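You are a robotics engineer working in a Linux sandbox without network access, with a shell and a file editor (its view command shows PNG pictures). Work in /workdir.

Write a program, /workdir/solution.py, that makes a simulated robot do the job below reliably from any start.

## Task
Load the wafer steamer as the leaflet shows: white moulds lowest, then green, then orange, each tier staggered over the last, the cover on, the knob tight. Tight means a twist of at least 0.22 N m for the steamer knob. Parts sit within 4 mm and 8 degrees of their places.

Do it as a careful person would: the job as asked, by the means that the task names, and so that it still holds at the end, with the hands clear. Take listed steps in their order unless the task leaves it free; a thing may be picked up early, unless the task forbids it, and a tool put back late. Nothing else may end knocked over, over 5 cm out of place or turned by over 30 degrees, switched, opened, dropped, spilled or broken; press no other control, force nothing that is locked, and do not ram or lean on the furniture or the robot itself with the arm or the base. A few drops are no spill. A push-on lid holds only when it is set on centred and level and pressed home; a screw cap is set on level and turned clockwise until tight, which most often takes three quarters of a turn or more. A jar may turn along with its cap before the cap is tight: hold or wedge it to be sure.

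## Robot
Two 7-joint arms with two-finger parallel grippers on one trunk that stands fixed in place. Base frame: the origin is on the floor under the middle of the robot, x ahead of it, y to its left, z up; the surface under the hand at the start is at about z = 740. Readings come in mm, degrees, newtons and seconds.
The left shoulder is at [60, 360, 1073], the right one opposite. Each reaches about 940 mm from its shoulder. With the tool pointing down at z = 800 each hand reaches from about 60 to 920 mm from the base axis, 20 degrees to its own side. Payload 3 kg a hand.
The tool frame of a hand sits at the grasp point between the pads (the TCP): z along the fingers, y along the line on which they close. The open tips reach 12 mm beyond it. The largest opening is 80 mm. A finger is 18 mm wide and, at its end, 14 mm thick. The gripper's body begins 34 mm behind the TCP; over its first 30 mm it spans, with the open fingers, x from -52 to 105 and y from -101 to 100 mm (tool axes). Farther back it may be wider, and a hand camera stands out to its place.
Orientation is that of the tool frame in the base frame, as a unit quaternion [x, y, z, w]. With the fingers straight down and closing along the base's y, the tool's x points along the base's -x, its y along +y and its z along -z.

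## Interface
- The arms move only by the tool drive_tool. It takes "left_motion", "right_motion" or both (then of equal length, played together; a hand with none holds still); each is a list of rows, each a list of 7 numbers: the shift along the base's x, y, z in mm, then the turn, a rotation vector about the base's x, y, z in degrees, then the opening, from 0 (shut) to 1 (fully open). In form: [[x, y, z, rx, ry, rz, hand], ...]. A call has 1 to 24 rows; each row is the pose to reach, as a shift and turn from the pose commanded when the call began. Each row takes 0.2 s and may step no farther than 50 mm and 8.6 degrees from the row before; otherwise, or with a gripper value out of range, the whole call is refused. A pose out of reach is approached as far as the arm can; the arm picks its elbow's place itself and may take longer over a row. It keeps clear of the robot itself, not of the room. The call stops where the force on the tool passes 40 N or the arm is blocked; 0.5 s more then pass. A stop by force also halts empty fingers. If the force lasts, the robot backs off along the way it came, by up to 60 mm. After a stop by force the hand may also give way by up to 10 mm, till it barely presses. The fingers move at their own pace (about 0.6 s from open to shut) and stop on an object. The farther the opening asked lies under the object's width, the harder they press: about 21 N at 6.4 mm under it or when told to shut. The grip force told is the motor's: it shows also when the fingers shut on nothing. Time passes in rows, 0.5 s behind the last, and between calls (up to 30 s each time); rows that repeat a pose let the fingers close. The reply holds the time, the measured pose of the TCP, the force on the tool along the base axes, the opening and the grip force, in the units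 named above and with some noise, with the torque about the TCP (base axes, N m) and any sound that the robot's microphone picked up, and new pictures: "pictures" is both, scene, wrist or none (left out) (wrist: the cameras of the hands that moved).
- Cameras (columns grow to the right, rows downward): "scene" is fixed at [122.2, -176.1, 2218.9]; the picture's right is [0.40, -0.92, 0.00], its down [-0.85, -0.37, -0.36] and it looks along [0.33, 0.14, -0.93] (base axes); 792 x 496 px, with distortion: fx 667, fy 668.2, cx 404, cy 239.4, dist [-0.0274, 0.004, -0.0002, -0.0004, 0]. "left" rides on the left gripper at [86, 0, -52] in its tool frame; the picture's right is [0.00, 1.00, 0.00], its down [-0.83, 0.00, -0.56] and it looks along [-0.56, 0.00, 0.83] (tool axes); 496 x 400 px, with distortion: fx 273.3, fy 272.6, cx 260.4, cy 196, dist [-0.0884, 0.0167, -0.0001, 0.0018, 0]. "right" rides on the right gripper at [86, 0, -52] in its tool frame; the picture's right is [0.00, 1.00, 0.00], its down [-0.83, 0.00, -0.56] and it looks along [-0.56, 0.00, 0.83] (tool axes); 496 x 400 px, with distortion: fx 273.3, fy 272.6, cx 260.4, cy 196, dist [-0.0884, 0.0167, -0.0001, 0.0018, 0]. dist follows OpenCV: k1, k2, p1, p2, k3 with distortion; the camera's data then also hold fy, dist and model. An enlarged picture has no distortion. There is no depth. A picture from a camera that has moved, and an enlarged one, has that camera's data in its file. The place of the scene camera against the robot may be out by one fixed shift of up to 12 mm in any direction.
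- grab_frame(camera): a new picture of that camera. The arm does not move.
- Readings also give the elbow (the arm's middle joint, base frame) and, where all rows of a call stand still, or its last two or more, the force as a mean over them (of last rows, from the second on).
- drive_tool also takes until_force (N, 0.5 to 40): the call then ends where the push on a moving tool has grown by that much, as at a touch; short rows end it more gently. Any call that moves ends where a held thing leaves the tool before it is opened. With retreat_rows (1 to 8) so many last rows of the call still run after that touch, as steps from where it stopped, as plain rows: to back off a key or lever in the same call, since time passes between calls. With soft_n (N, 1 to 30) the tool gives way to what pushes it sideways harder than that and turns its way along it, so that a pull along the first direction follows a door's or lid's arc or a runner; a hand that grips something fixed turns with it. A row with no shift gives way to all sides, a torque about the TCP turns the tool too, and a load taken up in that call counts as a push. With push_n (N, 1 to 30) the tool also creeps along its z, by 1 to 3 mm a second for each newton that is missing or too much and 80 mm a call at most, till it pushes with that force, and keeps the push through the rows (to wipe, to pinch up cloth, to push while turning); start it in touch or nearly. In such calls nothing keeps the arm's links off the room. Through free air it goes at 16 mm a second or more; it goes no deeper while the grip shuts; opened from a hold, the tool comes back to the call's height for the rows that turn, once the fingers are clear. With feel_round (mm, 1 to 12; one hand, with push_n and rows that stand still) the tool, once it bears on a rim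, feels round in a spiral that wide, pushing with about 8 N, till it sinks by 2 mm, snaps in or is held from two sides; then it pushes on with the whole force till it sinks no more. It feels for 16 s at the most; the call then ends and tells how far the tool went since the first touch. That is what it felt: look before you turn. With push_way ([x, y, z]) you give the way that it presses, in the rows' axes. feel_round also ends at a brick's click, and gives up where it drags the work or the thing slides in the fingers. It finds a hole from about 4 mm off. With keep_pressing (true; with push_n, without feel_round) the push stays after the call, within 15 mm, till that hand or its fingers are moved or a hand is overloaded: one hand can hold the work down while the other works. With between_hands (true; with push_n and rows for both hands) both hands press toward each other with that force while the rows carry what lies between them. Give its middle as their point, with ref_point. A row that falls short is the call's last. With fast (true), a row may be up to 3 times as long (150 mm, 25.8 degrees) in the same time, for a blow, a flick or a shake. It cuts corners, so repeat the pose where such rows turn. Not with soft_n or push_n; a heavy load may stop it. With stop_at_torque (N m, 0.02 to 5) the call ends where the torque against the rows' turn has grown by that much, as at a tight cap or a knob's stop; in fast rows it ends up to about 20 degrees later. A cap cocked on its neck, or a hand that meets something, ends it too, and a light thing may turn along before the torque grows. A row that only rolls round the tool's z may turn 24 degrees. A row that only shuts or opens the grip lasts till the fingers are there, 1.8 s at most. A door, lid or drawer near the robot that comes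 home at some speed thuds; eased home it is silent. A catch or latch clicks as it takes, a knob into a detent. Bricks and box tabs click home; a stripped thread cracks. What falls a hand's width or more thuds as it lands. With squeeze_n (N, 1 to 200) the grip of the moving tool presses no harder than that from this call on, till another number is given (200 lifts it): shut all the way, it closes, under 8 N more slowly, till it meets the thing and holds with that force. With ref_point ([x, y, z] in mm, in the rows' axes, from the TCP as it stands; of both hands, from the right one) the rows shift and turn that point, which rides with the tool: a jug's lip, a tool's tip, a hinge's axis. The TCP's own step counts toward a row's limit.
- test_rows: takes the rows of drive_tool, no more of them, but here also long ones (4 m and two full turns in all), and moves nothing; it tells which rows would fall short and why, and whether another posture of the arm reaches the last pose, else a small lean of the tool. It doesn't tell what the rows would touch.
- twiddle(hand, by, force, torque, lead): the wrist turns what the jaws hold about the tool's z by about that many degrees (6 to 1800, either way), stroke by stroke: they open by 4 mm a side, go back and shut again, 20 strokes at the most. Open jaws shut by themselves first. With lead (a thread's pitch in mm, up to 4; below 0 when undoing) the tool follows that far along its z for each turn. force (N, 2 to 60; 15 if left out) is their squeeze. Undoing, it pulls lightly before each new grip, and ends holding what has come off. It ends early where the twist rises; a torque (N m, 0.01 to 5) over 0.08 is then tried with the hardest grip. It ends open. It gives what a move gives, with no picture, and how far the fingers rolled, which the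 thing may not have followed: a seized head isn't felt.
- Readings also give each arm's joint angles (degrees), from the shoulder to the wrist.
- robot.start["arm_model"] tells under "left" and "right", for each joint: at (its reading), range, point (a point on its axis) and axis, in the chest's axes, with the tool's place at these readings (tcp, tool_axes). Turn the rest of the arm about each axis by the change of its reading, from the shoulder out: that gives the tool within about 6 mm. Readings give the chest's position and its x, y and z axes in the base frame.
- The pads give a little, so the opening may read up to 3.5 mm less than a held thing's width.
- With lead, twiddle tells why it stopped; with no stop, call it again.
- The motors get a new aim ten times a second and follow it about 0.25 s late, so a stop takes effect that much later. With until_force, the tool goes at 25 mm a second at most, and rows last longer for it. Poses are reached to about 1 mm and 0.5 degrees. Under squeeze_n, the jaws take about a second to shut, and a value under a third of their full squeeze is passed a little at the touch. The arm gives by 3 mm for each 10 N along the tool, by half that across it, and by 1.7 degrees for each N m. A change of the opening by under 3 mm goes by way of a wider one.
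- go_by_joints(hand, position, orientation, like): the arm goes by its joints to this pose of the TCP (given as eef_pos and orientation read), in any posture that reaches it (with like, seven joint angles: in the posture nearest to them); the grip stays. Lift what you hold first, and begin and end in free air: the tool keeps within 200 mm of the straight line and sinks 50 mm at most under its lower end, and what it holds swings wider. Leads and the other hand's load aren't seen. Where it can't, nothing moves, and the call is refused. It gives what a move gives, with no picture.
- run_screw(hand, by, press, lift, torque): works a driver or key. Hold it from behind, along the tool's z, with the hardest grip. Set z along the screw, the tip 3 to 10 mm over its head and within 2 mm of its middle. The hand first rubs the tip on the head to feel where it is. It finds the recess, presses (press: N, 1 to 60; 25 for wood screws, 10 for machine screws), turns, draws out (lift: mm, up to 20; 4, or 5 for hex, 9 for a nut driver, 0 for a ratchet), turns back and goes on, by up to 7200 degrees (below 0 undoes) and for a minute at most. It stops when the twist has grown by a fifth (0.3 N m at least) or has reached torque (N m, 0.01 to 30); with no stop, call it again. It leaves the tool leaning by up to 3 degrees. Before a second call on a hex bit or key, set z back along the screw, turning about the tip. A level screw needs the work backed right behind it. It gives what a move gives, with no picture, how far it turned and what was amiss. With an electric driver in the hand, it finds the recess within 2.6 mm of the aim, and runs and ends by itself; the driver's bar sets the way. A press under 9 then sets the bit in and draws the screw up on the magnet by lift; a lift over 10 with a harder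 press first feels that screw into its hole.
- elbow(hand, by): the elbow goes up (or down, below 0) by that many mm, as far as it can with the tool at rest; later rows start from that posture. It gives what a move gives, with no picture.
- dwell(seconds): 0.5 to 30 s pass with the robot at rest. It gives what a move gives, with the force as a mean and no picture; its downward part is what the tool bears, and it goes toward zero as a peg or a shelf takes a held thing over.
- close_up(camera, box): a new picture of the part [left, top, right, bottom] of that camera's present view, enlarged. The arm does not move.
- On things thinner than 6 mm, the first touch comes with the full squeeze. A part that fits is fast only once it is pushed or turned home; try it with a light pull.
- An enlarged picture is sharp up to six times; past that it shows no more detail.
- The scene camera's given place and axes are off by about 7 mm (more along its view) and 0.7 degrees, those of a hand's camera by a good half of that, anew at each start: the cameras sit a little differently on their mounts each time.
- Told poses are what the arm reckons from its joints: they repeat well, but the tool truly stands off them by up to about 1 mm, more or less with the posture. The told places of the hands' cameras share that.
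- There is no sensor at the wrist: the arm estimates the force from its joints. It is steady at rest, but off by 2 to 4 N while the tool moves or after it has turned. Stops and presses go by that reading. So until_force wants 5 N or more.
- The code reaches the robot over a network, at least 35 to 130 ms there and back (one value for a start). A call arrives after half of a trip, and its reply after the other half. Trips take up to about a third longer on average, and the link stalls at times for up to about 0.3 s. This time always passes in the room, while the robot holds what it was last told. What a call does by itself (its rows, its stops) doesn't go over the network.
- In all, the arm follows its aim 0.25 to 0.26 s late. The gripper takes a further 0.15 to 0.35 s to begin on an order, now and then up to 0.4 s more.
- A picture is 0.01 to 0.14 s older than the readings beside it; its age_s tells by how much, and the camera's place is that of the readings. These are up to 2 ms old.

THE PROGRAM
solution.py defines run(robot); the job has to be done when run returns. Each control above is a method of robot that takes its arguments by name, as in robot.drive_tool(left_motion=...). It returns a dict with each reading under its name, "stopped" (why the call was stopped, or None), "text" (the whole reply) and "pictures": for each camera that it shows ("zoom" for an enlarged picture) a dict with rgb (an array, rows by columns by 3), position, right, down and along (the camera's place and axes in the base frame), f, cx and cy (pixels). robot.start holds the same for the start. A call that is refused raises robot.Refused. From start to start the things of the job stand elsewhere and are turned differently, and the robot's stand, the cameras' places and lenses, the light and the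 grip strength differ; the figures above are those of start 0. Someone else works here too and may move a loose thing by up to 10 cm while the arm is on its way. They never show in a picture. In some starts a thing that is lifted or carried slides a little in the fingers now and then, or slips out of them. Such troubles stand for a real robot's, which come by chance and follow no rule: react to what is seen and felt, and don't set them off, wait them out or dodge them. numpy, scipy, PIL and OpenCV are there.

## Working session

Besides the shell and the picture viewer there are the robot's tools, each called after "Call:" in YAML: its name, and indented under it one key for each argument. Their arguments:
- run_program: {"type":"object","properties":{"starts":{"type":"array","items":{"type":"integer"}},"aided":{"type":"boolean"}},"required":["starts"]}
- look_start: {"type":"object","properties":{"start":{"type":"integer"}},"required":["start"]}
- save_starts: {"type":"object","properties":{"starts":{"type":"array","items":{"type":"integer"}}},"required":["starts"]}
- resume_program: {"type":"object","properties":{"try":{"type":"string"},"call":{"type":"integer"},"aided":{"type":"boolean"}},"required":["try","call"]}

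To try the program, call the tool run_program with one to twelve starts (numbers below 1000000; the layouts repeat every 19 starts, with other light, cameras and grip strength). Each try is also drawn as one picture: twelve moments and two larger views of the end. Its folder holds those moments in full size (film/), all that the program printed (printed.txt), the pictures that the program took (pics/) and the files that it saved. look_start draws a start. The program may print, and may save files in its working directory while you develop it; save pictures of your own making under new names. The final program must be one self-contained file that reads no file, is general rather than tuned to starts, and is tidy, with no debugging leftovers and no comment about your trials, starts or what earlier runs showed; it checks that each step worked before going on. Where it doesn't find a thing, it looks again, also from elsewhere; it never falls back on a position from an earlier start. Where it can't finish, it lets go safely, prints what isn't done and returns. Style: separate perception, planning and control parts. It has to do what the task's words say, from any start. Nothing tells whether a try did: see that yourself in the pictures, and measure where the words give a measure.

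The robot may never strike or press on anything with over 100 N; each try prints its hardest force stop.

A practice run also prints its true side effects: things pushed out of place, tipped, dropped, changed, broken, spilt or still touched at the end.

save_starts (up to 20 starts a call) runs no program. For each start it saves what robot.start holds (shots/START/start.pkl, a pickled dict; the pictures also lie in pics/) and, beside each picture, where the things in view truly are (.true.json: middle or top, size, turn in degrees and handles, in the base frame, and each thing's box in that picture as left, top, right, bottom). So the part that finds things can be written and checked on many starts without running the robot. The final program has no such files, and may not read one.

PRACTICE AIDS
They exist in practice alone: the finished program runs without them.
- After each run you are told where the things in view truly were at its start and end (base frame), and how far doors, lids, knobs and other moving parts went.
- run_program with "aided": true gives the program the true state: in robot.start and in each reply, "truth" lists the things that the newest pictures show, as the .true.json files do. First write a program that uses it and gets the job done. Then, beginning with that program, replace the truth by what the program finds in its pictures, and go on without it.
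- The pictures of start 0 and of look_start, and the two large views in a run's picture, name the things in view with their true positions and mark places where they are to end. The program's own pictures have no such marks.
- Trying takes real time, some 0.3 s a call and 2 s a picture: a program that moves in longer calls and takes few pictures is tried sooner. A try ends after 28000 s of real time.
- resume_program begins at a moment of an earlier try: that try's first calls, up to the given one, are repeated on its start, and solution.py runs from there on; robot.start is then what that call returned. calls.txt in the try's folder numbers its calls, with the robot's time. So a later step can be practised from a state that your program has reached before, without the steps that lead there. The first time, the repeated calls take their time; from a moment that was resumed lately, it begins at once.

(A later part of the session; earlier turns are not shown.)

```bash
cd /workdir && cat src/1_perception.py
```

```text
# =====================================================================================
# Perception
# =====================================================================================

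SIGHT_RANGE = 620.0
EDGE_SWELL = 0.4        # pixels
TINTS = {"white": (0.04, -0.08), "green": (-0.35, -0.65), "orange": (0.45, -0.75)}


class View:
    """A hand camera's picture, its geometry, and which of its pixels are unobstructed."""

    def __init__(self, picture, mounting_error):
        self.picture = picture
        self.rgb = np.asarray(picture["rgb"], np.float32)
        smooth = cv2.GaussianBlur(self.rgb, (0, 0), 0.9)
        red, blue = smooth[..., 0], smooth[..., 2]
        channels = np.dstack([smooth, 0.8 * blue - np.minimum(red, 1.2 * blue)])
        self.gradients = [cv2.Sobel(channels, cv2.CV_32F, *order, scale=1 / 8) for order in ((1, 0), (0, 1))]
        self.faintest_edge = np.clip(2.5 * np.median(np.hypot(*self.gradients)[..., :3]), 0.7, 1.5)
        self.warmth = np.log((red + 8) / (blue + 8))
        self.clear = np.zeros(self.rgb.shape[:2], np.float32)
        self.clear[3:-3, 3:-3] = 1
        self.correct(mounting_error)

    def correct(self, mounting_error):
        """Apply a shift and a turn, in the camera's own axes, to its told pose."""
        axes = np.stack([self.picture[name] for name in ("right", "down", "along")], axis=1)
        self.position = self.picture["position"] + axes @ mounting_error[:3]
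        self.axes = axes @ Rotation.from_rotvec(mounting_error[3:], degrees=True).as_matrix()

    def project(self, points):
        picture = self.picture
        local = (points - self.position) @ self.axes
        depth = np.maximum(local[..., 2], 1.0)
        x, y = local[..., 0] / depth, local[..., 1] / depth
        if picture.get("dist") is not None:
            k1, k2, p1, p2, k3 = picture["dist"]
            r = np.minimum(x * x + y * y, 2.5)
            gain = 1 + r * (k1 + r * (k2 + r * k3))
            u, v = np.clip(x, -2, 2), np.clip(y, -2, 2)
            x, y = (x * gain + 2 * p1 * u * v + p2 * (r + 2 * u * u),
                    y * gain + 2 * p2 * u * v + p1 * (r + 2 * v * v))
        return np.stack([picture["cx"] + picture["f"] * x,
                         picture["cy"] + picture.get("fy", picture["f"]) * y], axis=-1)

    def pixels_per_mm(self, point):
        return self.picture["f"] / max((point - self.position) @ self.axes[:, 2], 30.0)

    def sees(self, points):
        return sample(self.clear, self.project(points)) > 0.99

    def behind(self, solids):
        """This view without the pixels that these convex solids cover."""
        view = copy.copy(self)
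        view.clear = self.clear.copy()
        for solid in solids:
            hull = cv2.convexHull(np.clip(self.project(solid), -3e4, 3e4).astype(np.int32))
            cv2.fillConvexPoly(view.clear, hull, 0)
            cv2.polylines(view.clear, [hull], True, 0, 5)
        return view

    def table_mask(self):
        """Pixels that show the blue table; glare leaves it paler."""
        limit = np.where(self.rgb[..., 2] > 245, -0.2, -0.36)
        return (self.warmth < limit).astype(np.float32)

    def edge_strength(self, pixels, normals, on_table):
        """Change along the normals: toward blue for an edge against the table, else of any colour."""
        change = sum(sample(g, pixels) * normals[..., k:k + 1] for k, g in enumerate(self.gradients))
        if on_table:
            return np.maximum(change[..., 3], 0)
        return np.sqrt((change[..., :3] ** 2).mean(axis=-1))


def sample(image, pixels):
    """Bilinear samples of an image at any array of pixels; zero outside it."""
    flat = np.clip(pixels, -10, 1e4).reshape(-1, 2).astype(np.float32)
    padded = np.resize(flat, (len(flat) // 512 + 1, 512, 2))
    values = cv2.remap(image, padded, None, cv2.INTER_LINEAR)
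    return values.reshape(-1, *image.shape[2:])[:len(flat)].reshape(pixels.shape[:-1] + image.shape[2:])


def hand_solids(position, rotation, opening, margin):
    """What a hand's camera sees of its own hand, as convex solids."""
    boxes = np.concatenate([finger_boxes(opening), HAND_BOXES[:1]]) + [-margin, margin]
    return [position + np.array(list(itertools.product(*box))) @ rotation.T for box in boxes]


def span(limit, step):
    return np.arange(-limit, limit + step / 2, step)


def grid(*ranges):
    return np.array(list(itertools.product(*(np.atleast_1d(r) for r in ranges))), float)


def best_supported(matches, expected=None):
    """The match that lies best on edges; one near the expected match wins if it is nearly as good."""
    def merit(match):
        surprise = 0.0 if expected is None else (np.linalg.norm(match.position - expected.position)
                                                 + 30 * np.linalg.norm((match.rotation - expected.rotation) @ UP))
        return match.support * min(match.visible / 0.3, 1) - min(0.02 * surprise, 0.12)

    return max(matches, key=merit)


@dataclass(frozen=True, eq=False)
class Match:
    """An outline laid over a view.

    It is moved by steps of six numbers: a shift along and a turn about `axes`, the turn
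    through `pivot`, which is a point of the part's frame.
    """
    view: View
    outline: np.ndarray
    position: np.ndarray
    rotation: np.ndarray
    on_table: bool = True
    axes: np.ndarray = field(default_factory=lambda: np.eye(3))
    pivot: np.ndarray = field(default_factory=lambda: np.zeros(3))
    support: float = 0.0    # the share of the visible outline that lies on an edge
    visible: float = 0.0

    @property
    def yaw(self):
        return bearing(self.rotation[:, 0])

    @property
    def lean(self):
        return float(np.degrees(np.arccos(min(self.rotation[2, 2], 1.0))))

    @property
    def coverage(self):
        return self.support * self.visible

    @property
    def convincing(self):
        return self.support > 0.5 and self.visible > 0.2

    def poses(self, steps):
        rotations = Rotation.from_rotvec(steps[:, 3:] @ self.axes.T, degrees=True).as_matrix() @ self.rotation
        return self.position + steps[:, :3] @ self.axes.T + (self.rotation - rotations) @ self.pivot, rotations

    def moved(self, step):
        positions, rotations = self.poses(np.array([step], float))
        return replace(self, position=positions[0], rotation=rotations[0])

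    def trace(self, steps):
        """Pixels and picture normals of the outline after each step."""
        positions, rotations = self.poses(steps)
        turned = rotations.transpose(0, 2, 1)
        points = positions[:, None] + self.outline[:, :3] @ turned
        pixels = self.view.project(points)
        along = self.view.project(points + 0.1 * np.cross(UP, self.outline[:, 3:]) @ turned) - pixels
        normals = along[..., ::-1] * [-1, 1]
        return pixels, normals / (np.linalg.norm(normals, axis=-1, keepdims=True) + 1e-9)

    def scores(self, steps):
        """How well the outline lies on edges after each step."""
        scores = []
        for chunk in np.array_split(steps, len(steps) // 1000 + 1):
            pixels, normals = self.trace(chunk)
            across = self.view.edge_strength(pixels, normals, self.on_table)
            along = self.view.edge_strength(pixels, normals[..., ::-1] * [-1, 1], False)
            seen = sample(self.view.clear, pixels)
            scores.append((seen * across / (across + 2 * along + 5)).sum(axis=1) / (seen.sum(axis=1) + 5))
        return np.concatenate(scores)

    def shortlist(self, count, *ranges):
        """This match at the highest few peaks of the score, among all steps in these six ranges."""
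        steps = grid(*ranges)
        scores = self.scores(steps).reshape([np.size(r) for r in ranges])
        peaks = np.flatnonzero(scores == ndimage.maximum_filter(scores, 3))
        return [self.moved(steps[k]) for k in peaks[np.argsort(-scores.ravel()[peaks])[:count]]]

    def search(self, *ranges):
        return self.shortlist(1, *ranges)[0]

    def nearest_edges(self, pixels, normals, reach):
        """For each outline point: the offset to an edge along its normal, and whether there is one."""
        offsets = np.linspace(-reach, reach, 2 * int(np.ceil(reach * 2)) + 1)
        probes = pixels[:, None] + offsets[:, None] * normals[:, None]
        strength = self.view.edge_strength(probes, normals[:, None], self.on_table)
        before, middle, after = strength[:, :-2], strength[:, 1:-1], strength[:, 2:]
        peaks = middle * ((middle >= before) & (middle > after)) * np.exp(-(offsets[1:-1] / reach) ** 2)
        best = np.arange(len(pixels)), peaks.argmax(axis=1)
        fraction = (after[best] - before[best]) / (4 * middle[best] - 2 * (before[best] + after[best]) + 1e-6)
        found = offsets[1:-1][best[1]] + np.clip(fraction, -1, 1) * (offsets[1] - offsets[0])
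        return found, peaks[best] > self.view.faintest_edge

    def misfit(self, swell, window):
        """For each outline point: whether it is seen and has an edge, the offset to it, and what moves it."""
        pixels, normals = self.trace(np.vstack([np.zeros(6), 0.05 * np.eye(6)]))
        seen = sample(self.view.clear, pixels[0]) > 0.99
        offsets, found = self.nearest_edges(pixels[0] + swell * normals[0], normals[0], window)
        return seen, seen & found, offsets, ((pixels[1:] - pixels[0]) * normals[0]).sum(axis=-1).T / 0.05

    def refine(self, freedom, reach=4.0, other_views=()):
        """Pull the outline onto edges within `reach` mm; `freedom` scales each of the six numbers.

        A seventh unknown takes up the swelling of outlines by blur and glare.
        """
        freedom = np.asarray(freedom, float)
        scale = self.view.pixels_per_mm(self.position + self.rotation @ self.outline[:, :3].mean(axis=0))
        tolerance = max(0.8, 0.25 * scale)
        match, total = self, np.zeros(7)
        for window in np.geomspace(max(reach * scale, 4 * tolerance), 3 * tolerance, 5):
            misfits = [replace(match, view=view).misfit(EDGE_SWELL * total[6], window)
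                       for view in (self.view, *other_views)]
            seen, found, offsets, slopes = map(np.concatenate, zip(*misfits))
            slopes = np.column_stack([slopes * freedom, np.full(len(slopes), EDGE_SWELL)])
            step = np.zeros(7)
            for spread in np.geomspace(2 * window, window / 3.5, 6):
                weights = found / (1 + ((offsets - slopes @ step) / spread) ** 2) ** 2
                step = np.linalg.solve(slopes.T * weights @ slopes + np.eye(7),
                                       slopes.T * weights @ offsets - total)
            total += step
            match = match.moved(step[:6] * freedom)
        fits = found & (np.abs(offsets - slopes @ step) < tolerance)
        return replace(match, support=fits.sum() / max(seen.sum(), 1), visible=seen.mean())


class TableGrid:
    """A level raster over the room in front of the robot."""
    STEP = 2.0
    xs = np.arange(200.0, 1200.0, STEP)
    ys = np.arange(-900.0, 900.0, STEP)
    cells = np.stack(np.meshgrid(xs, ys, [0.0], indexing="ij"), axis=-1)[:, :, 0].astype(np.float32)


def find_discs(view, radius, z, threshold):
    """Centres of level circles of this size that are less blue than their surroundings."""
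    pixels = view.project(TableGrid.cells + z * UP)
    seen = cv2.erode((sample(view.clear, pixels) > 0.99).astype(np.uint8), np.ones((3, 3)))
    warmth = cv2.GaussianBlur(np.minimum(sample(view.warmth, pixels), 0.25), (0, 0), 0.7)
    slopes = np.gradient(warmth)
    weight = seen / (np.hypot(*slopes) + 0.03)
    half = int(radius / TableGrid.STEP) + 3
    offsets = np.mgrid[-half:half + 1, -half:half + 1]
    distance = np.hypot(*offsets) + 1e-6
    ring = np.exp(-((distance - radius / TableGrid.STEP) / 0.8) ** 2)
    score = -sum(cv2.filter2D(slope * weight, -1, ring * offset / distance / ring.sum())
                 for slope, offset in zip(slopes, offsets))
    peaks = (score > threshold) & (score == cv2.dilate(score, np.ones((half, half))))
    return list(TableGrid.cells[peaks][np.argsort(-score[peaks])] + z * UP)


def candidate_poses(view, kind, table_z):
    radius, height = kind.disc
    centres = [at_height(c, table_z) for c in find_discs(view, radius, table_z + height, 0.36)[:16]]
    if kind is not LEAF:
        return [(centre, 0.0) for centre in centres]
    poses = []
    for a, b in itertools.permutations(centres, 2):
        if abs(level_distance(a, b) - SEAT_DISTANCE * np.sqrt(3)) < 6:
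            middle = (a + b) / 2 + SEAT_DISTANCE / 2 * heading(bearing(b - a) + 90)
            poses.append((middle, bearing(a - middle)))
    return poses


def confirm(view, table, kind, position, yaw):
    """The fitted outline, if the view shows a part of this kind about there, on the table."""
    match = Match(view, kind.outline, position, about_z(yaw))
    if kind is KNOB:
        match = match.search((-1, 0, 1), (-1, 0, 1), 0, 0, 0, np.arange(0, 60, 5))
    match = match.refine([5, 5, 0, 0, 0, 5 if kind.symmetry else 0])
    if match.visible < 0.6:
        return None
    scaled = match.refine([5, 5, 5, 0, 0, 1], 2.0)
    if abs(scaled.position[2] - position[2]) > 0.045 * (view.position[2] - position[2]):
        return None
    points = match.position + kind.outline[:, :3] @ match.rotation.T
    away = 6 * kind.outline[:, 3:] @ match.rotation.T
    seen = view.sees(points)
    outside, inside = (sample(table, view.project(points + sign * away))[seen].mean() for sign in (1, -1))
    if scaled.support > (0.4 if kind in (FOOT, COVER) else 0.65) and outside > 0.25 and inside < 0.25:
        return replace(match, support=scaled.support)
    return None


def detect_parts(view, table_z):
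    """The parts that this view shows standing on the table."""
    table, parts = view.table_mask(), []
    for kind in (COVER, FOOT, LEAF, MOULD, KNOB):
        matches = [confirm(view, table, kind, position, yaw)
                   for position, yaw in candidate_poses(view, kind, table_z)
                   if np.linalg.norm(position - view.position) < SIGHT_RANGE]
        for match in sorted(filter(None, matches), key=lambda m: -m.support):
            if all(level_distance(match.position, other.position) > kind.disc[0] + other.kind.disc[0] - 4
                   for other in parts):
                tints = [mould_tint(view, match.position)] if kind is MOULD else []
                parts.append(Part(kind, match.position, match.yaw, tints))
    return parts


def mould_tint(view, position):
    """Log red/green and blue/green of a mould's filling, and a weight that is low under glare."""
    points = position + np.vstack([circle(r, MOULD.height - 1, 16)[:, :3] for r in (5, 10, 15)])
    seen = view.sees(points)
    if not seen.any():
        return 0.0, 0.0, 1e-6
    red, green, blue = np.median(sample(view.rgb, view.project(points[seen])), axis=0) + 4
    return np.log(red / green), np.log(blue / green), 0.02 if green > 235 else 1.0


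def colour_name(tints):
    tints = np.array(tints)
    mean = np.average(tints[:, :2], axis=0, weights=tints[:, 2])
    return min(TINTS, key=lambda name: np.linalg.norm((mean - TINTS[name]) * (1.5, 1.0)))


def landmarks(view, parts):
    """(height over the table, rough place, pixel) of the points that a view shows precisely."""
    marks = []
    for part in parts:
        if part.kind in (FOOT, COVER):
            continue
        turn = 1 if part.kind is LEAF else 0
        match = Match(view, part.kind.outline, part.position, part.rotation).refine([9, 9, 9] + [turn] * 3, 2.0)
        if match.visible > 0.85 and match.support > 0.8:
            height = part.kind.disc[1]
            for offset in SEAT_DISTANCE * heading(np.array(LOBES)) if turn else np.zeros((1, 3)):
                pixel = view.project(match.position + match.rotation @ (offset + height * UP))
                marks.append((height, part.position + part.rotation @ offset, pixel))
    return marks


def calibrate(views, table_z):
    """The camera's mounting error and the table's height that make all views of one hand agree."""
    places, heights, sightings = [], [], []
    for view in views:
        indices, pixels = [], []
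        for height, place, pixel in landmarks(view, detect_parts(view, table_z)):
            known = [k for k, p in enumerate(places) if heights[k] == height and level_distance(p, place) < 22]
            if not known:
                places.append(place[:2])
                heights.append(height)
            indices.append(known[0] if known else len(places) - 1)
            pixels.append(pixel)
        if indices:
            sightings.append((view, indices, np.array(pixels)))
    if len(sightings) < 4:
        return None
    start = np.concatenate([np.zeros(6), [table_z], np.ravel(places)])

    def errors(values):
        points = np.column_stack([values[7:].reshape(-1, 2), values[6] + np.array(heights)])
        rows = [0.3 * (values - start)[:7] / [3, 3, 3, 0.4, 0.4, 0.4, 3]]
        for view, indices, pixels in sightings:
            view.correct(values[:6])
            rows.append((view.project(points[indices]) - pixels).ravel())
        return np.concatenate(rows)

    rough = least_squares(errors, start, loss="soft_l1", f_scale=0.5, x_scale="jac", max_nfev=40).x
    best = least_squares(errors, rough, loss="cauchy", f_scale=0.4, x_scale="jac", max_nfev=40).x
    for view in views:
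        view.correct(best[:6])
    return best[:6], best[6]


def fit_level(view, outline, position, yaw, reach, turn):
    """An outline against the table, up to `reach` mm and `turn` degrees from where it was."""
    match = Match(view, outline[::2], position, about_z(yaw))
    starts = match.shortlist(10, span(reach, 2), span(reach, 2), 0, 0, 0, span(turn, 3)) if reach > 10 else [match]
    starts = [start.search(span(8, 0.8), span(8, 0.8), 0, 0, 0, span(min(turn, 8), 1)) for start in starts]
    return max((replace(start, outline=outline).refine([3, 3, 0, 0, 0, min(turn, 3)], 1.5) for start in starts),
               key=lambda fit: fit.coverage)


def fit_rod(view, outline, position, turn):
    """Edges round the rod, in an enlarged view from straight above."""
    match = Match(view, outline, position, np.eye(3), on_table=False)
    starts = match.shortlist(6, span(2.4, 0.15), span(2.4, 0.15), 0, 0, 0, span(turn, 3))
    return best_supported(start.refine([1, 1, 2, 0, 0, min(turn, 5)], 0.3) for start in starts)


CLOSE_OUTLINES = {
    LEAF: LEAF.outline,
    MOULD: np.vstack([MOULD.outline, circle(25.15, MOULD.height, hole=True)]),
    COVER: np.vstack([COVER.outline, circle(12.8, 21.6, 32)]),
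    KNOB: KNOB.outline,
}


def fit_standing(view, kind, position, rotation):
    """A part of known height and lean, in a close view; not all of it need stand out against the table."""
    turn = 1 if kind.symmetry else 0
    plain = Match(view, kind.outline, position, rotation).refine([5, 5, 0, 0, 0, 5 * turn])
    if plain.support > 0.8:
        return plain
    match = Match(view, CLOSE_OUTLINES[kind], position, rotation, on_table=False)
    starts = match.shortlist(8, span(4.2, 0.3), span(4.2, 0.3), 0, 0, 0, span(4 * turn, 1))
    return best_supported([plain] + [start.refine([2, 2, 0.3, 0.3, 0.3, 3 * turn], 0.6) for start in starts])


def plain_patch(view, centre, rotation):
    """Walk outward from a point in its plane; returns the offsets at which the first edges are met."""
    step = max(0.25, 0.7 / view.pixels_per_mm(centre))
    offsets = heading(np.arange(0.0, 360.0, 2.5))[:, None] * np.arange(4.0, 34.0, step)[:, None] @ rotation.T
    shades = np.log(sample(view.rgb, view.project(centre + offsets)) + 30)
    change = np.abs(ndimage.gaussian_filter(shades, (1, 1.5, 0), (0, 1, 0), mode=("wrap", "nearest", "nearest")))
    hidden = ~view.sees(centre + offsets)
    ends = (change.mean(axis=-1) > max(0.015, 4 * np.median(change))) | hidden
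    ends[:, -1] = True
    first = np.arange(len(ends)), ends.argmax(axis=1)
    return offsets[first][~hidden[first]]


def filling_shift(view, position):
    """How far a mould's filling lies from where it would at this place, and the share of its edge that agrees."""
    edge = plain_patch(view, position + FILLING_TOP * UP, np.eye(3))
    circles = grid(span(8, 0.4), span(8, 0.4), FILLING_RADIUS + span(0.8, 0.4))
    misses = level_distance(edge, circles[:, None]) - circles[:, 2:]
    shares = np.exp(-misses ** 2).sum(axis=1) / max(len(edge), 1)
    return np.hypot(*circles[shares.argmax(), :2]), shares.max()


def weigh_filling(kind, match):
    """A mould's match, with the edge of its filling counted in: the rim's own edges are easily mixed up."""
    if kind is not MOULD:
        return match
    edge = plain_patch(match.view, match.position + FILLING_TOP * match.rotation[:, 2], match.rotation)
    share = np.exp(-(np.linalg.norm(edge, axis=1) - FILLING_RADIUS) ** 2).sum() / max(len(edge), 1)
    return replace(match, support=match.support + 0.4 * (share - 0.35))


def fit_close(view, kind, position, rotation):
    """The whole pose of a part close to the camera; it may have slid or swung from where it is expected."""
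    sight = position + kind.grip_height * UP - view.position
    sight /= np.linalg.norm(sight)
    across = heading(bearing(view.axes[:, 0]))
    outline = CLOSE_OUTLINES[kind]
    if kind is MOULD:       # its lower edge shows on the camera's side
        outline = np.vstack([outline, circle(24.7, 0.9, 24, arc=bearing(sight @ rotation) + np.array([110, 250]))])
    match = Match(view, outline, position, rotation, on_table=False,
                  axes=np.column_stack([np.cross(across, sight), across, sight]), pivot=kind.grip_height * UP)
    turn = 1 if kind.symmetry else 0

    def settle(start, reach, twist=0.0):
        start = replace(start, axes=about_z(bearing(across) - 90)).moved([0, 0, 0, 0, 0, twist])
        return weigh_filling(kind, start.refine([5, 2, 5, 1, 8, 8 * turn], reach))

    def best_near(start):
        starts = replace(start, axes=match.axes).shortlist(12, span(3, 0.3), span(1.6, 0.4), span(3, 1),
                                                           0, span(4, 2), 0)
        return best_supported([settle(s, 0.6) for s in starts] + [settle(start, 2.5)], match)

    best = best_near(match)
    if best.support < 0.75:
        rough = best_supported(settle(match.moved(step), 5.0, twist) for twist in span(15 * turn, 15)
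                               for step in grid(span(9, 3), 0, span(8, 8), 0, span(21, 7), 0))
        best = best_supported([best, rough, best_near(rough)], match)
    return best


def fit_knob(view, position):
    """The place and turn of the knob on the rod."""
    match = Match(view, KNOB.outline[::2], position, np.eye(3), False, about_z(bearing(view.axes[:, 0])))
    starts = match.shortlist(12, span(7, 0.7), span(7, 1), span(6, 0.3), 0, 0, span(30, 5))
    return best_supported(replace(start, outline=KNOB.outline).refine([2, 2, 5, 1, 1, 5], 0.8) for start in starts)


def find_rims(views, kind, supports, table_z):
    """Poses of the circles of this kind's size that all views show, lying on some of these points."""
    radius, height = kind.disc
    count, random = 600_000, np.random.default_rng(0)

    def scatter(limit):
        return limit * np.sqrt(random.random((count, 1))) * heading(360 * random.random(count))

    def score(steps):
        return np.min([rim.scores(steps.reshape(-1, 6)) for rim in rims], axis=0).reshape(steps.shape[:-1])

    def leaders(steps, cell):
        steps = steps[np.argsort(-score(steps))]
        return steps[np.sort(np.unique(steps[:, :3] // cell, axis=0, return_index=True)[1])]

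    rims = [Match(view, circle(radius, 0, 20), np.zeros(3), np.eye(3), on_table=False) for view in views]
    leans = scatter(42.0)
    centres = random.choice(supports, count)
    centres += Rotation.from_rotvec(leans, degrees=True).apply(scatter(kind.radius) + height * UP)
    lowest = centres[:, 2] - height - radius * np.sin(np.radians(np.linalg.norm(leans, axis=1)))
    steps = leaders(np.hstack([centres, leans])[lowest > table_z - 6], 6.0)[:800]
    for spread in (1.0, 0.7, 0.5, 0.3):
        trials = steps[:, None] + spread * random.normal(0, [1.2, 1.2, 4, 7, 7, 0], (len(steps), 50, 6))
        trials[:, 0] = steps
        steps = trials[np.arange(len(steps)), score(trials).argmax(axis=1)]
    return zip(*rims[0].poses(leaders(steps, 10.0)[:60]))


def has_plain_top(match):
    """Whether this is a mould's rim rather than the ring of an empty seat, which has holes."""
    edge = plain_patch(match.view, match.position + FILLING_TOP * match.rotation[:, 2], match.rotation)
    return (np.linalg.norm(edge, axis=1) < 15).sum() < 0.2 * len(edge)


def perched_part(kind, match):
    lean = Rotation.from_matrix(match.rotation @ about_z(-match.yaw)).as_rotvec(degrees=True)
    tints = [mould_tint(match.view, match.position + MOULD.height * (match.rotation[:, 2] - UP))]
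    return Part(kind, match.position, match.yaw, tints if kind is MOULD else [], tuple(lean))


def find_perched(views, kind, supports, table_z):
    """What may be parts of this kind that lie on some of these points; the clearest first."""
    turn = 1 if kind.symmetry else 0
    middle = np.array([SEAT_DISTANCE if kind is LEAF else 0.0, 0.0, kind.disc[1]])
    matches = []
    for centre, rotation in find_rims(views, kind, supports, table_z) if len(supports) else ():
        match = Match(views[0], kind.outline, centre - rotation @ middle, rotation, False, rotation, middle)
        match = match.search(0, 0, 0, span(6 * turn, 3), span(6 * turn, 3), span(180 * turn, 2))
        matches.append(match.refine([3, 3, 5, 8, 8, 5 * turn], 2.0, views[1:]))
    return [perched_part(kind, m) for m in sorted(matches, key=lambda m: -m.support)
            if m.convincing and (kind is not MOULD or has_plain_top(m))]


def fit_perched(views, part):
    """The whole pose of a fallen part, from enlarged views of it."""
    kind, turn = part.kind, 1 if part.kind.symmetry else 0
    best = Match(views[0], CLOSE_OUTLINES[kind], part.position, part.rotation, False, pivot=kind.disc[1] * UP)
    random = np.random.default_rng(0)
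    for spread in (1.0, 0.7, 0.4):
        starts = [best.moved(step) for step in spread * random.normal(0, [1, 1, 4, 8, 8, 4 * turn], (40, 6))]
        best = best_supported([best] + [s.refine([3, 3, 5, 8, 8, 5 * turn], 2 * spread, views[1:]) for s in starts])
    return best
```

```bash
cd /workdir && cat src/2_planning.py
```

```text
# =====================================================================================
# Planning
# =====================================================================================

class Steamer:
    """What is on the foot so far, and where the next parts belong."""

    def __init__(self, centre):
        self.centre = centre
        self.in_doubt = False   # it was last seen away from its known place, or not at all
        self.hex_yaw = 0.0
        self.leaf_yaws = []
        self.filled = set()     # (tier, seat)
        self.covered = False
        self.knob_on = False

    def origin(self, table_z, height=0.0):
        return at_height(self.centre, table_z + height)

    def tier_origin(self, table_z, tier):
        return self.origin(table_z, COLLAR_TOP + tier * TIER_HEIGHT)

    def leaf_yaw(self, tier):
        return self.hex_yaw + 60.0 * tier

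    def seat(self, table_z, tier, seat):
        offset = SEAT_DISTANCE * heading(self.leaf_yaws[tier] + LOBES[seat])
        return self.tier_origin(table_z, tier) + offset + PLATE_TOP * UP

    def built_up(self, tiers, centre):
        """The steamer as it will be at this place with so many tiers; one more stands for the cover."""
        steamer = Steamer(centre)
        steamer.leaf_yaws = [self.leaf_yaw(tier) for tier in range(min(tiers, len(TIER_COLOURS)))]
        steamer.filled = set(itertools.product(range(len(steamer.leaf_yaws)), range(len(LOBES))))
        steamer.covered = tiers > len(TIER_COLOURS)
        return steamer

    def parts(self, table_z):
        parts = [Part(FOOT, self.origin(table_z))]
        parts += [Part(LEAF, self.tier_origin(table_z, t), yaw) for t, yaw in enumerate(self.leaf_yaws)]
        parts += [Part(MOULD, self.seat(table_z, *place)) for place in self.filled]
        if self.covered:
            parts.append(Part(COVER, self.origin(table_z, COVER_SEAT)))
        if self.knob_on:
            parts.append(Part(KNOB, self.origin(table_z, KNOB_START)))
        return parts

    def solids(self, table_z):
        return [solid for part in self.parts(table_z) for solid in part.solids]

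    def top_outline(self):
        """What shows from above of the topmost wide part, that part's height, and its turn unless it is round."""
        tier = len(self.leaf_yaws) - 1
        if self.covered:
            return circle(*COVER.disc, 72), COVER_SEAT, None
        if tier < 0:
            return FOOT.outline, 0.0, None
        outlines = [lobe_outline(angle, (tier, seat) in self.filled) for seat, angle in enumerate(LOBES)]
        return np.vstack(outlines), COLLAR_TOP + tier * TIER_HEIGHT, self.leaf_yaws[tier]

    def solids_above(self, table_z, z):
        """The steamer cut off below this height."""
        return [np.maximum(s, [-np.inf, -np.inf, z]) for s in self.solids(table_z) if s[:, 2].max() > z + 5]


class World:
    """The map of the table: loose parts, the steamer, and the tall things behind them."""

    def __init__(self):
        self.table_z = NOMINAL_TABLE_Z
        self.parts = []
        self.steamer = None
        self.table = np.zeros(TableGrid.cells.shape[:2], bool)
        self.backdrop = np.empty((0, 3))
        self.sides = (-np.inf, np.inf)

    def loose(self, kind, colour=None):
        return [p for p in self.parts if p.kind is kind and colour in (None, p.colour)]

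    def forget(self, part):
        self.parts = [other for other in self.parts if other is not part]

    def note_parts(self, view, table_z):
        """Bring the map up to date with what a view shows."""
        if self.steamer and self.steamer.leaf_yaws:
            view = view.behind(self.steamer.solids(table_z))
        table, unseen = view.table_mask(), list(self.parts)
        for part in detect_parts(view, table_z):
            same = [p for p in unseen if p.kind is part.kind
                    and level_distance(p.position, part.position) < 1.5 * part.kind.disc[0]]
            if same:
                unseen.remove(same[0])
                same[0].position, same[0].yaw = part.position, part.yaw
                same[0].tints += part.tints
            else:
                self.parts.append(part)
        lobes = [centre for leaf in self.loose(LEAF) for centre in leaf.lobes]
        for mould in self.loose(MOULD, "white"):        # a lobe seen alone looks like one
            if any(level_distance(mould.position, lobe) < 25 for lobe in lobes):
                self.forget(mould)
        for part in unseen:
            outline = part.kind.outline
            inside = part.position + (outline[:, :3] - 8 * outline[:, 3:]) @ part.rotation.T
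            if (sample(table, view.project(inside)) * view.sees(inside)).mean() > 0.6:
                self.forget(part)

    def note_table(self, views):
        """Find the table's extent; a big bite out of it is something tall, such as the leaflet."""
        cells = TableGrid.cells + self.table_z * UP
        for view in views:
            self.table |= sample(view.table_mask() * view.clear, view.project(cells)) > 0.9
        labels, _ = ndimage.label(ndimage.binary_opening(self.table, iterations=3))
        self.table = ndimage.binary_fill_holes(labels == 1 + np.argmax(np.bincount(labels.ravel(), minlength=2)[1:]))
        if not self.table.any():
            return
        self.sides = tuple(np.percentile(cells[self.table][:, 1], (1, 99)))
        hull = cv2.convexHull(cv2.findNonZero(self.table.astype(np.uint8)))
        hidden = (cv2.fillConvexPoly(np.zeros(self.table.shape, np.uint8), hull, 1) > 0) & ~self.table
        labels, _ = ndimage.label(ndimage.binary_opening(hidden, np.ones((9, 9))))
        tall = np.isin(labels, labels[ndimage.distance_transform_edt(labels) * TableGrid.STEP > 70])
        columns = np.flatnonzero(tall.any(axis=0))
        if len(columns):
            fronts = TableGrid.xs[tall[:, columns].argmax(axis=0)]
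            ys = np.arange(TableGrid.ys[columns[0]] - 20, TableGrid.ys[columns[-1]] + 30, 20.0)
            self.backdrop = np.array([
                (np.interp(y, TableGrid.ys[columns], fronts) + back, y, self.table_z + z)
                for y in ys for z in np.arange(0, 281, 20) for back in np.arange(z / 2.1, 200, 40)])

    def obstacles(self, without=None, steamer_from=None):
        """Points on everything that stands on the table."""
        solids = [s for part in self.parts if part is not without and part.kind is not FOOT for s in part.solids]
        if self.steamer:
            solids += self.steamer.solids_above(self.table_z, steamer_from or self.table_z - 5)
        return np.vstack(solids + [self.backdrop])

    def supports(self, spot):
        """Points near this spot on which a falling part may have come to rest."""
        points = np.vstack([s for part in self.parts for s in part.solids] + self.steamer.solids(self.table_z))
        return points[(level_distance(points, spot) < 170) & (points[:, 2] > self.table_z + 2)]

    def explains(self, sighting, slack):
        """Whether what looks like a fallen part lies within `slack` of a known one, or is the ring of a seat."""
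        known = self.parts + self.steamer.parts(self.table_z)
        rings = [lobe + SEAT_RING_TOP * UP for leaf in known if leaf.kind is LEAF for lobe in leaf.lobes]
        return (any(part.kind is sighting.kind and np.linalg.norm(part.top - sighting.top) < slack for part in known)
                or any(np.linalg.norm(ring - sighting.top) < 7 for ring in rings))

    def with_steamer(self, steamer):
        world = copy.copy(self)
        world.steamer = steamer
        return world

    def free_spots(self, radius):
        """Places on the table with room for a part of this radius, and the room to spare."""
        room = ndimage.distance_transform_edt(self.table)[::10, ::10].ravel() * TableGrid.STEP - 20
        spots = (TableGrid.cells[::10, ::10] + self.table_z * UP).reshape(-1, 3)
        for part in self.parts:
            room = np.minimum(room, level_distance(spots, part.position) - part.kind.radius)
        room = np.minimum(room, level_distance(spots, self.steamer.centre) - COVER.radius - 45) - radius
        return spots[room > 12], room[room > 12]


class Kinematics:
    """An arm's model, used to keep to postures well inside its reach and its joints' ranges."""

    def __init__(self, model, chest_position, chest_axes):
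        chest = np.array(chest_axes, float)
        self.home = np.array(model["at"], float)
        self.points = np.array(model["point"]) @ chest + chest_position
        self.axes = np.array(model["axis"]) @ chest
        self.tcp = np.array(model["tcp"]) @ chest + chest_position
        self.rotation = (np.array(model["tool_axes"]) @ chest).T
        self.low, self.high = (np.array(model["range"], float) + [12, -12]).T
        self.low[3:6] = 42, -115, 14      # elbow not straight, wrist not flipped
        self.high[4] = 115

    @property
    def shoulder(self):
        return self.points[0]

    @property
    def easy_spot(self):
        return self.shoulder * [1, 0.72, 1] + [470, 0, 0]

    def forward(self, angles):
        rotation, shift = Rotation.identity(len(angles)), np.zeros((len(angles), 3))
        points, axes = [], []
        for joint in range(7):
            points.append(rotation.apply(self.points[joint]) + shift)
            axes.append(rotation.apply(self.axes[joint]))
            turn = Rotation.from_rotvec(axes[-1] * (angles - self.home)[:, joint:joint + 1], degrees=True)
            rotation, shift = turn * rotation, turn.apply(shift - points[-1]) + points[-1]
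        return (np.stack(points, axis=1), np.stack(axes, axis=1),
                rotation.apply(self.tcp) + shift, rotation.as_matrix() @ self.rotation)

    def solve(self, poses):
        """For each pose: the degrees to spare at the tightest joint, and the joints' places."""
        positions, yaws, tilts = (np.array([getattr(p, name) for p in poses], float)
                                  for name in ("position", "yaw", "tilt"))
        angles = np.tile(self.home, (len(poses), 1))
        for progress in np.linspace(0.1, 2.5, 25):
            points, axes, tcp, rotation = self.forward(angles)
            share = min(progress, 1.0)
            wanted = tool_rotation(yaws * share, tilts * np.clip(progress - 1, 0, 1))
            error = np.hstack([(self.tcp + (positions - self.tcp) * share - tcp) / 300,
                               np.cross(rotation, wanted, axis=1).sum(axis=2) / 2])
            jacobian = np.concatenate([np.cross(axes, tcp[:, None] - points) / 300, axes], axis=2)
            pull = np.linalg.solve(jacobian.transpose(0, 2, 1) @ jacobian + 1e-3 * np.eye(6), error[..., None])
            angles += np.clip(np.degrees(jacobian @ pull)[..., 0], -25, 25)
        spare = np.minimum(angles - self.low, self.high - angles).min(axis=1)
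        return np.where(np.linalg.norm(error, axis=1) < 0.003, spare, -90.0), points

    def reaches(self, pose):
        return self.solve([pose])[0][0] > 0


def clearance(pose, opening, obstacles):
    """Least distance from the hand at this pose to the obstacle points."""
    near = obstacles[level_distance(obstacles, pose.position) < 260]
    boxes = np.concatenate([HAND_BOXES, finger_boxes(opening)])
    local = ((near - pose.position) @ pose.rotation)[:, None]
    outside = np.maximum(np.maximum(boxes[..., 0] - local, local - boxes[..., 1]), 0)
    return np.sqrt((outside ** 2).sum(axis=-1).min(initial=1e4))


def rate_poses(kinematics, world, poses, opening, obstacles):
    """How good each pose is for working at; minus infinity if it is out of reach or touches something."""
    spare, joints = kinematics.solve(poses)
    scores = np.full(len(poses), -np.inf)
    for k in np.flatnonzero(spare > 0):
        wrist = np.array([joints[k, 5], poses[k].position - 210 * poses[k].rotation[:, 2]])
        if wrist[:, 1].min() < world.sides[0] - 20 or wrist[:, 1].max() > world.sides[1] + 20:
            continue
        room = clearance(poses[k], opening, obstacles)
        if room > 3 and np.linalg.norm(obstacles[:, None] - wrist, axis=-1).min(initial=1e3) > 90:
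            scores[k] = min(room, 14) / 5 + min(spare[k], 25) / 15
    return scores


GRIP_TILTS = {
    FOOT: (44.0,),      # the rod passes between the palm and the camera
    LEAF: (44.0,),
    MOULD: (0.0, 10.0, -10.0, 20.0, -20.0),
    COVER: (0.0, 15.0, -15.0, 30.0),
    KNOB: (0.0,),
}
TABLE_TILTS = (0.0, 15.0, -15.0, -24.0, 30.0, 44.0)


def tool_yaws(kinematics):
    return np.sign(kinematics.shoulder[1]) * np.arange(-210.0, 131.0, 10.0)


def pick_yaws(kinematics, part, goal_yaw=None):
    yaws = tool_yaws(kinematics)
    if goal_yaw is not None:
        return yaws + wrap(part.yaw - goal_yaw, 10.0)
    if part.kind in (KNOB, FOOT):       # each pad across two of the six lobes or corners
        return yaws[yaws % 60 == 0] + wrap(part.yaw, 60.0)
    return yaws


def grip_pose(kind, position, yaw, tilt):
    """The pads on the part, with the fingertips' lowest corner equally high at any tilt."""
    dip = 9 * (np.cos(np.radians(tilt)) + abs(np.sin(np.radians(tilt))) - 1)
    return pose_with(PAD_CENTRE, position + (kind.grip_height + dip) * UP, yaw, tilt)


def grip_options(kinematics, world, kind, position, yaws, tilts, obstacles):
    """(score, pose) of the workable ways to hold a part that stands at this place."""
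    poses = [grip_pose(kind, position, yaw, tilt) for tilt in tilts for yaw in yaws]
    scores = rate_poses(kinematics, world, poses, kind.opening, obstacles) if poses else []
    return [(score - abs(pose.tilt) / 50, pose) for score, pose in zip(scores, poses) if np.isfinite(score)]


def best_pose(options):
    return max(options, key=lambda option: option[0], default=(0, None))[1]


@dataclass(frozen=True)
class Transfer:
    part: Part
    goal: np.ndarray
    score: float
    pick: ToolPose
    place: ToolPose


def plan_transfer(kinematics, world, part, goal, goal_yaw=None):
    """The best way for one arm to take a part and set it at the goal, or None."""
    kind, yaws = part.kind, tool_yaws(kinematics)
    if goal[2] < world.table_z + 8:
        tilts, steamer_from = TABLE_TILTS, None
    else:
        tilts, steamer_from = GRIP_TILTS[kind], goal[2] if kind is MOULD else np.inf
    places = grip_options(kinematics, world, kind, goal, yaws, tilts, world.obstacles(part, steamer_from))
    picks = grip_options(kinematics, world, kind, part.position, pick_yaws(kinematics, part, goal_yaw),
                         {pose.tilt for _, pose in places}, world.obstacles(part))
    transfers = [Transfer(part, goal, a + b - abs(place.yaw - pick.yaw) / 300, pick, place)
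                 for a, pick in picks for b, place in places if pick.tilt == place.tilt
                 and (goal_yaw is None or abs(wrap(place.yaw - pick.yaw + part.yaw - goal_yaw, kind.symmetry)) < 1)]
    return max(transfers, key=lambda t: t.score, default=None)


def spare_spots(world, radius, near):
    """A few roomy places on the table, near a point."""
    spots, room = world.free_spots(radius)
    return spots[np.argsort(level_distance(spots, near) - 3 * np.minimum(room, 50))][:48:8]


def plan_relay(giver, taker, world, part, goal):
    """How `giver` brings the part to a spot from which `taker` can bring it to the goal, or None."""
    for spot in spare_spots(world, part.kind.radius, (giver.easy_spot + taker.easy_spot) / 2):
        if plan_transfer(taker, world, replace(part, position=spot), goal):
            if transfer := plan_transfer(giver, world, part, spot):
                return transfer
    return None


def plan_rescue(kinematics, world, part):
    """A grip on a part that has fallen onto something, with the closing line across its lean; or None."""
    obstacles, options = world.obstacles(part), []
    for yaw, rise in itertools.product(pick_yaws(kinematics, part), (0.0, 6.0)):
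        pitch, roll, _ = np.degrees(np.arcsin(np.clip(part.rotation[:, 2] @ about_z(yaw), -1, 1)))
        if abs(roll) < 11:
            grips = grip_options(kinematics, world, part.kind, part.upright_position + rise * UP, [yaw],
                                 pitch + np.array(TABLE_TILTS), obstacles)
            options += [(score - abs(roll) / 4 - rise / 3, pose) for score, pose in grips]
    return best_pose(options)


def plan_put_aside(kinematics, world, load, pose):
    """A free spot for a held part and the tool's yaw there; or None."""
    for spot in spare_spots(world, load.kind.radius, (pose.position + kinematics.easy_spot) / 2):
        options = grip_options(kinematics, world, load.kind, spot, tool_yaws(kinematics), [load.tilt],
                               world.obstacles())
        if options:
            return spot, best_pose((score - abs(p.yaw - pose.yaw) / 150, p) for score, p in options).yaw
    return None


def plan_site(arms, world):
    """The place nearest to the foot's own at which every seat is within reach."""
    foot = world.steamer.centre
    arms = sorted(arms, key=lambda kinematics: level_distance(kinematics.shoulder, foot))

    def can_fill(site, tier, seat):
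        steamer = world.steamer.built_up(tier + 1, site)
        steamer.filled.remove((tier, seat))
        goal = steamer.seat(world.table_z, tier, seat)
        obstacles = np.vstack(steamer.solids_above(world.table_z, goal[2]) + [world.backdrop])
        return any(len(grip_options(kinematics, world, MOULD, goal, tool_yaws(kinematics), GRIP_TILTS[MOULD],
                                    obstacles)) > 2 for kinematics in arms)

    for shift in (0, 30, 47, 80, 120, 170):
        site = foot + shift * heading(bearing(arms[0].shoulder - foot))
        if all(can_fill(site, *place) for place in itertools.product(range(2), range(len(LOBES)))):
            return site
    return foot


def parts_in_the_way(arms, world, site):
    """Loose parts that a steamer at this site would hem in before their turn."""
    hemmed = []
    for part in world.parts:
        if part.kind is FOOT or level_distance(part.position, site) > 200:
            continue
        tiers = {LEAF: 2, COVER: 3, KNOB: 4}.get(part.kind) or TIER_COLOURS.index(part.colour) + 1
        obstacles = np.vstack(world.steamer.built_up(tiers, site).solids(world.table_z) + [world.backdrop])
        ways = sum(len(grip_options(kinematics, world, part.kind, part.position, pick_yaws(kinematics, part),
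                                    GRIP_TILTS[part.kind], obstacles)) for kinematics in arms)
        if ways < 2 or level_distance(part.position, site) < LEAF.radius + part.kind.radius + 6:
            hemmed.append(part)
    return hemmed


def plan_view(kinematics, world, target, distance, tilts, near_yaw):
    """A pose whose camera looks at the target, from straight above if the tilt allows; or None."""
    poses = []
    for tilt, yaw in itertools.product(tilts, tool_yaws(kinematics)):
        sight = -UP if tilt >= 20 else tool_rotation(yaw, tilt) @ CAMERA_AXIS
        poses.append(pose_with(CAMERA_MOUNT, target - distance * sight, yaw, tilt))
    scores = rate_poses(kinematics, world, poses, FULL_OPENING, world.obstacles())
    scores -= [abs(p.yaw - near_yaw) / 60 + tilts.index(p.tilt) for p in poses]
    return poses[np.argmax(scores)] if np.isfinite(scores.max()) else None


def between(a, b, share):
    return ToolPose(a.position + (b.position - a.position) * share,
                    a.yaw + (b.yaw - a.yaw) * share, a.tilt + (b.tilt - a.tilt) * share)


def plan_track(kinematics, start, goal):
    """Closely spaced poses from start to goal, bowed toward easy reach where the straight line is not."""
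    count = int(max(level_distance(start.position, goal.position) / 18,
                    np.hypot(goal.yaw - start.yaw, goal.tilt - start.tilt) / 9)) + 2
    shares = np.linspace(0, 1, count)
    line = [between(start, goal, share) for share in shares]
    tracks = [[between(pose, ToolPose(at_height(kinematics.easy_spot, pose.position[2]), pose.yaw),
                       bow * np.sin(np.pi * share)) for pose, share in zip(line, shares)]
              for bow in (0.0, 0.15, 0.3, 0.5)]
    spare = kinematics.solve(sum(tracks, []))[0].reshape(len(tracks), count).min(axis=1)
    return tracks[np.argmax(np.minimum(spare, -3) - np.arange(len(tracks)))]


def plan_route(kinematics, start, goal, obstacles, load):
    """Corners of a route that keeps low and rises only where something is in the way."""
    lowest = min(start.position[2], goal.position[2])

    def is_clear(pose):
        if clearance(pose, FULL_OPENING, obstacles) < 18:
            return False
        if load is None:
            return True
        underside = pose.position + pose.rotation @ load.offset
        beneath = obstacles[level_distance(obstacles, underside) < load.kind.radius + 20]
        return not (beneath[:, 2] > underside[2] - 14).any()

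    poses = []
    for pose in plan_track(kinematics, start, goal):
        pose = pose.raised(lowest - pose.position[2])
        while not is_clear(pose):
            pose = pose.raised(12.0)
        poses.append(pose)
    heights = np.array([pose.position[2] for pose in poses])
    needed = ndimage.maximum_filter1d(heights, 3)
    needed[[0, -1]] = np.maximum(needed[[0, -1]], [start.position[2], goal.position[2]])
    index = np.arange(len(poses))
    ramped = (needed - 20.0 * np.abs(np.subtract.outer(index, index))).max(axis=1)
    return [pose.raised(rise) for pose, rise in zip(poses, ramped - heights)] + [goal]


def pace(corners, step, turn=7.5):
    """Poses along the corners, one for each row, starting and ending gently."""
    values = np.array([[*c.position, c.yaw, c.tilt] for c in corners])
    change = np.diff(values, axis=0)
    rows = np.maximum(np.linalg.norm(change[:, :3], axis=1) / step, np.linalg.norm(change[:, 3:], axis=1) / turn)
    marks = np.concatenate([[0], np.cumsum(rows + 1e-6)])
    if marks[-1] < 0.4:
        return [corners[-1]]
    speeds = np.array([0.3, 0.7] + [1.0] * max(0, int(np.ceil(marks[-1])) - 2) + [0.7, 0.3])
    stations = np.cumsum(speeds) / speeds.sum() * marks[-1]
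    paced = np.column_stack([np.interp(stations, marks, column) for column in values.T])
    return [ToolPose(row[:3], row[3], row[4]) for row in paced]


@dataclass(frozen=True, eq=False)
class Load:
    """A held part and its pose in the tool frame."""
    part: Part
    offset: np.ndarray
    rotation: np.ndarray

    @property
    def kind(self):
        return self.part.kind

    @property
    def tilt(self):
        """The tool's tilt that holds the part level."""
        return float(np.degrees(np.arctan2(self.rotation[0, 2], -self.rotation[2, 2])))

    def pose_for(self, position, tool_yaw, part_yaw=None):
        """The tool pose that stands the part level at this place, turned to `part_yaw` if given."""
        if part_yaw is not None:
            tool_yaw += wrap(part_yaw - bearing(tool_rotation(tool_yaw, self.tilt) @ self.rotation[:, 0]),
                             self.kind.symmetry)
        return pose_with(self.offset, position, tool_yaw, self.tilt)
```

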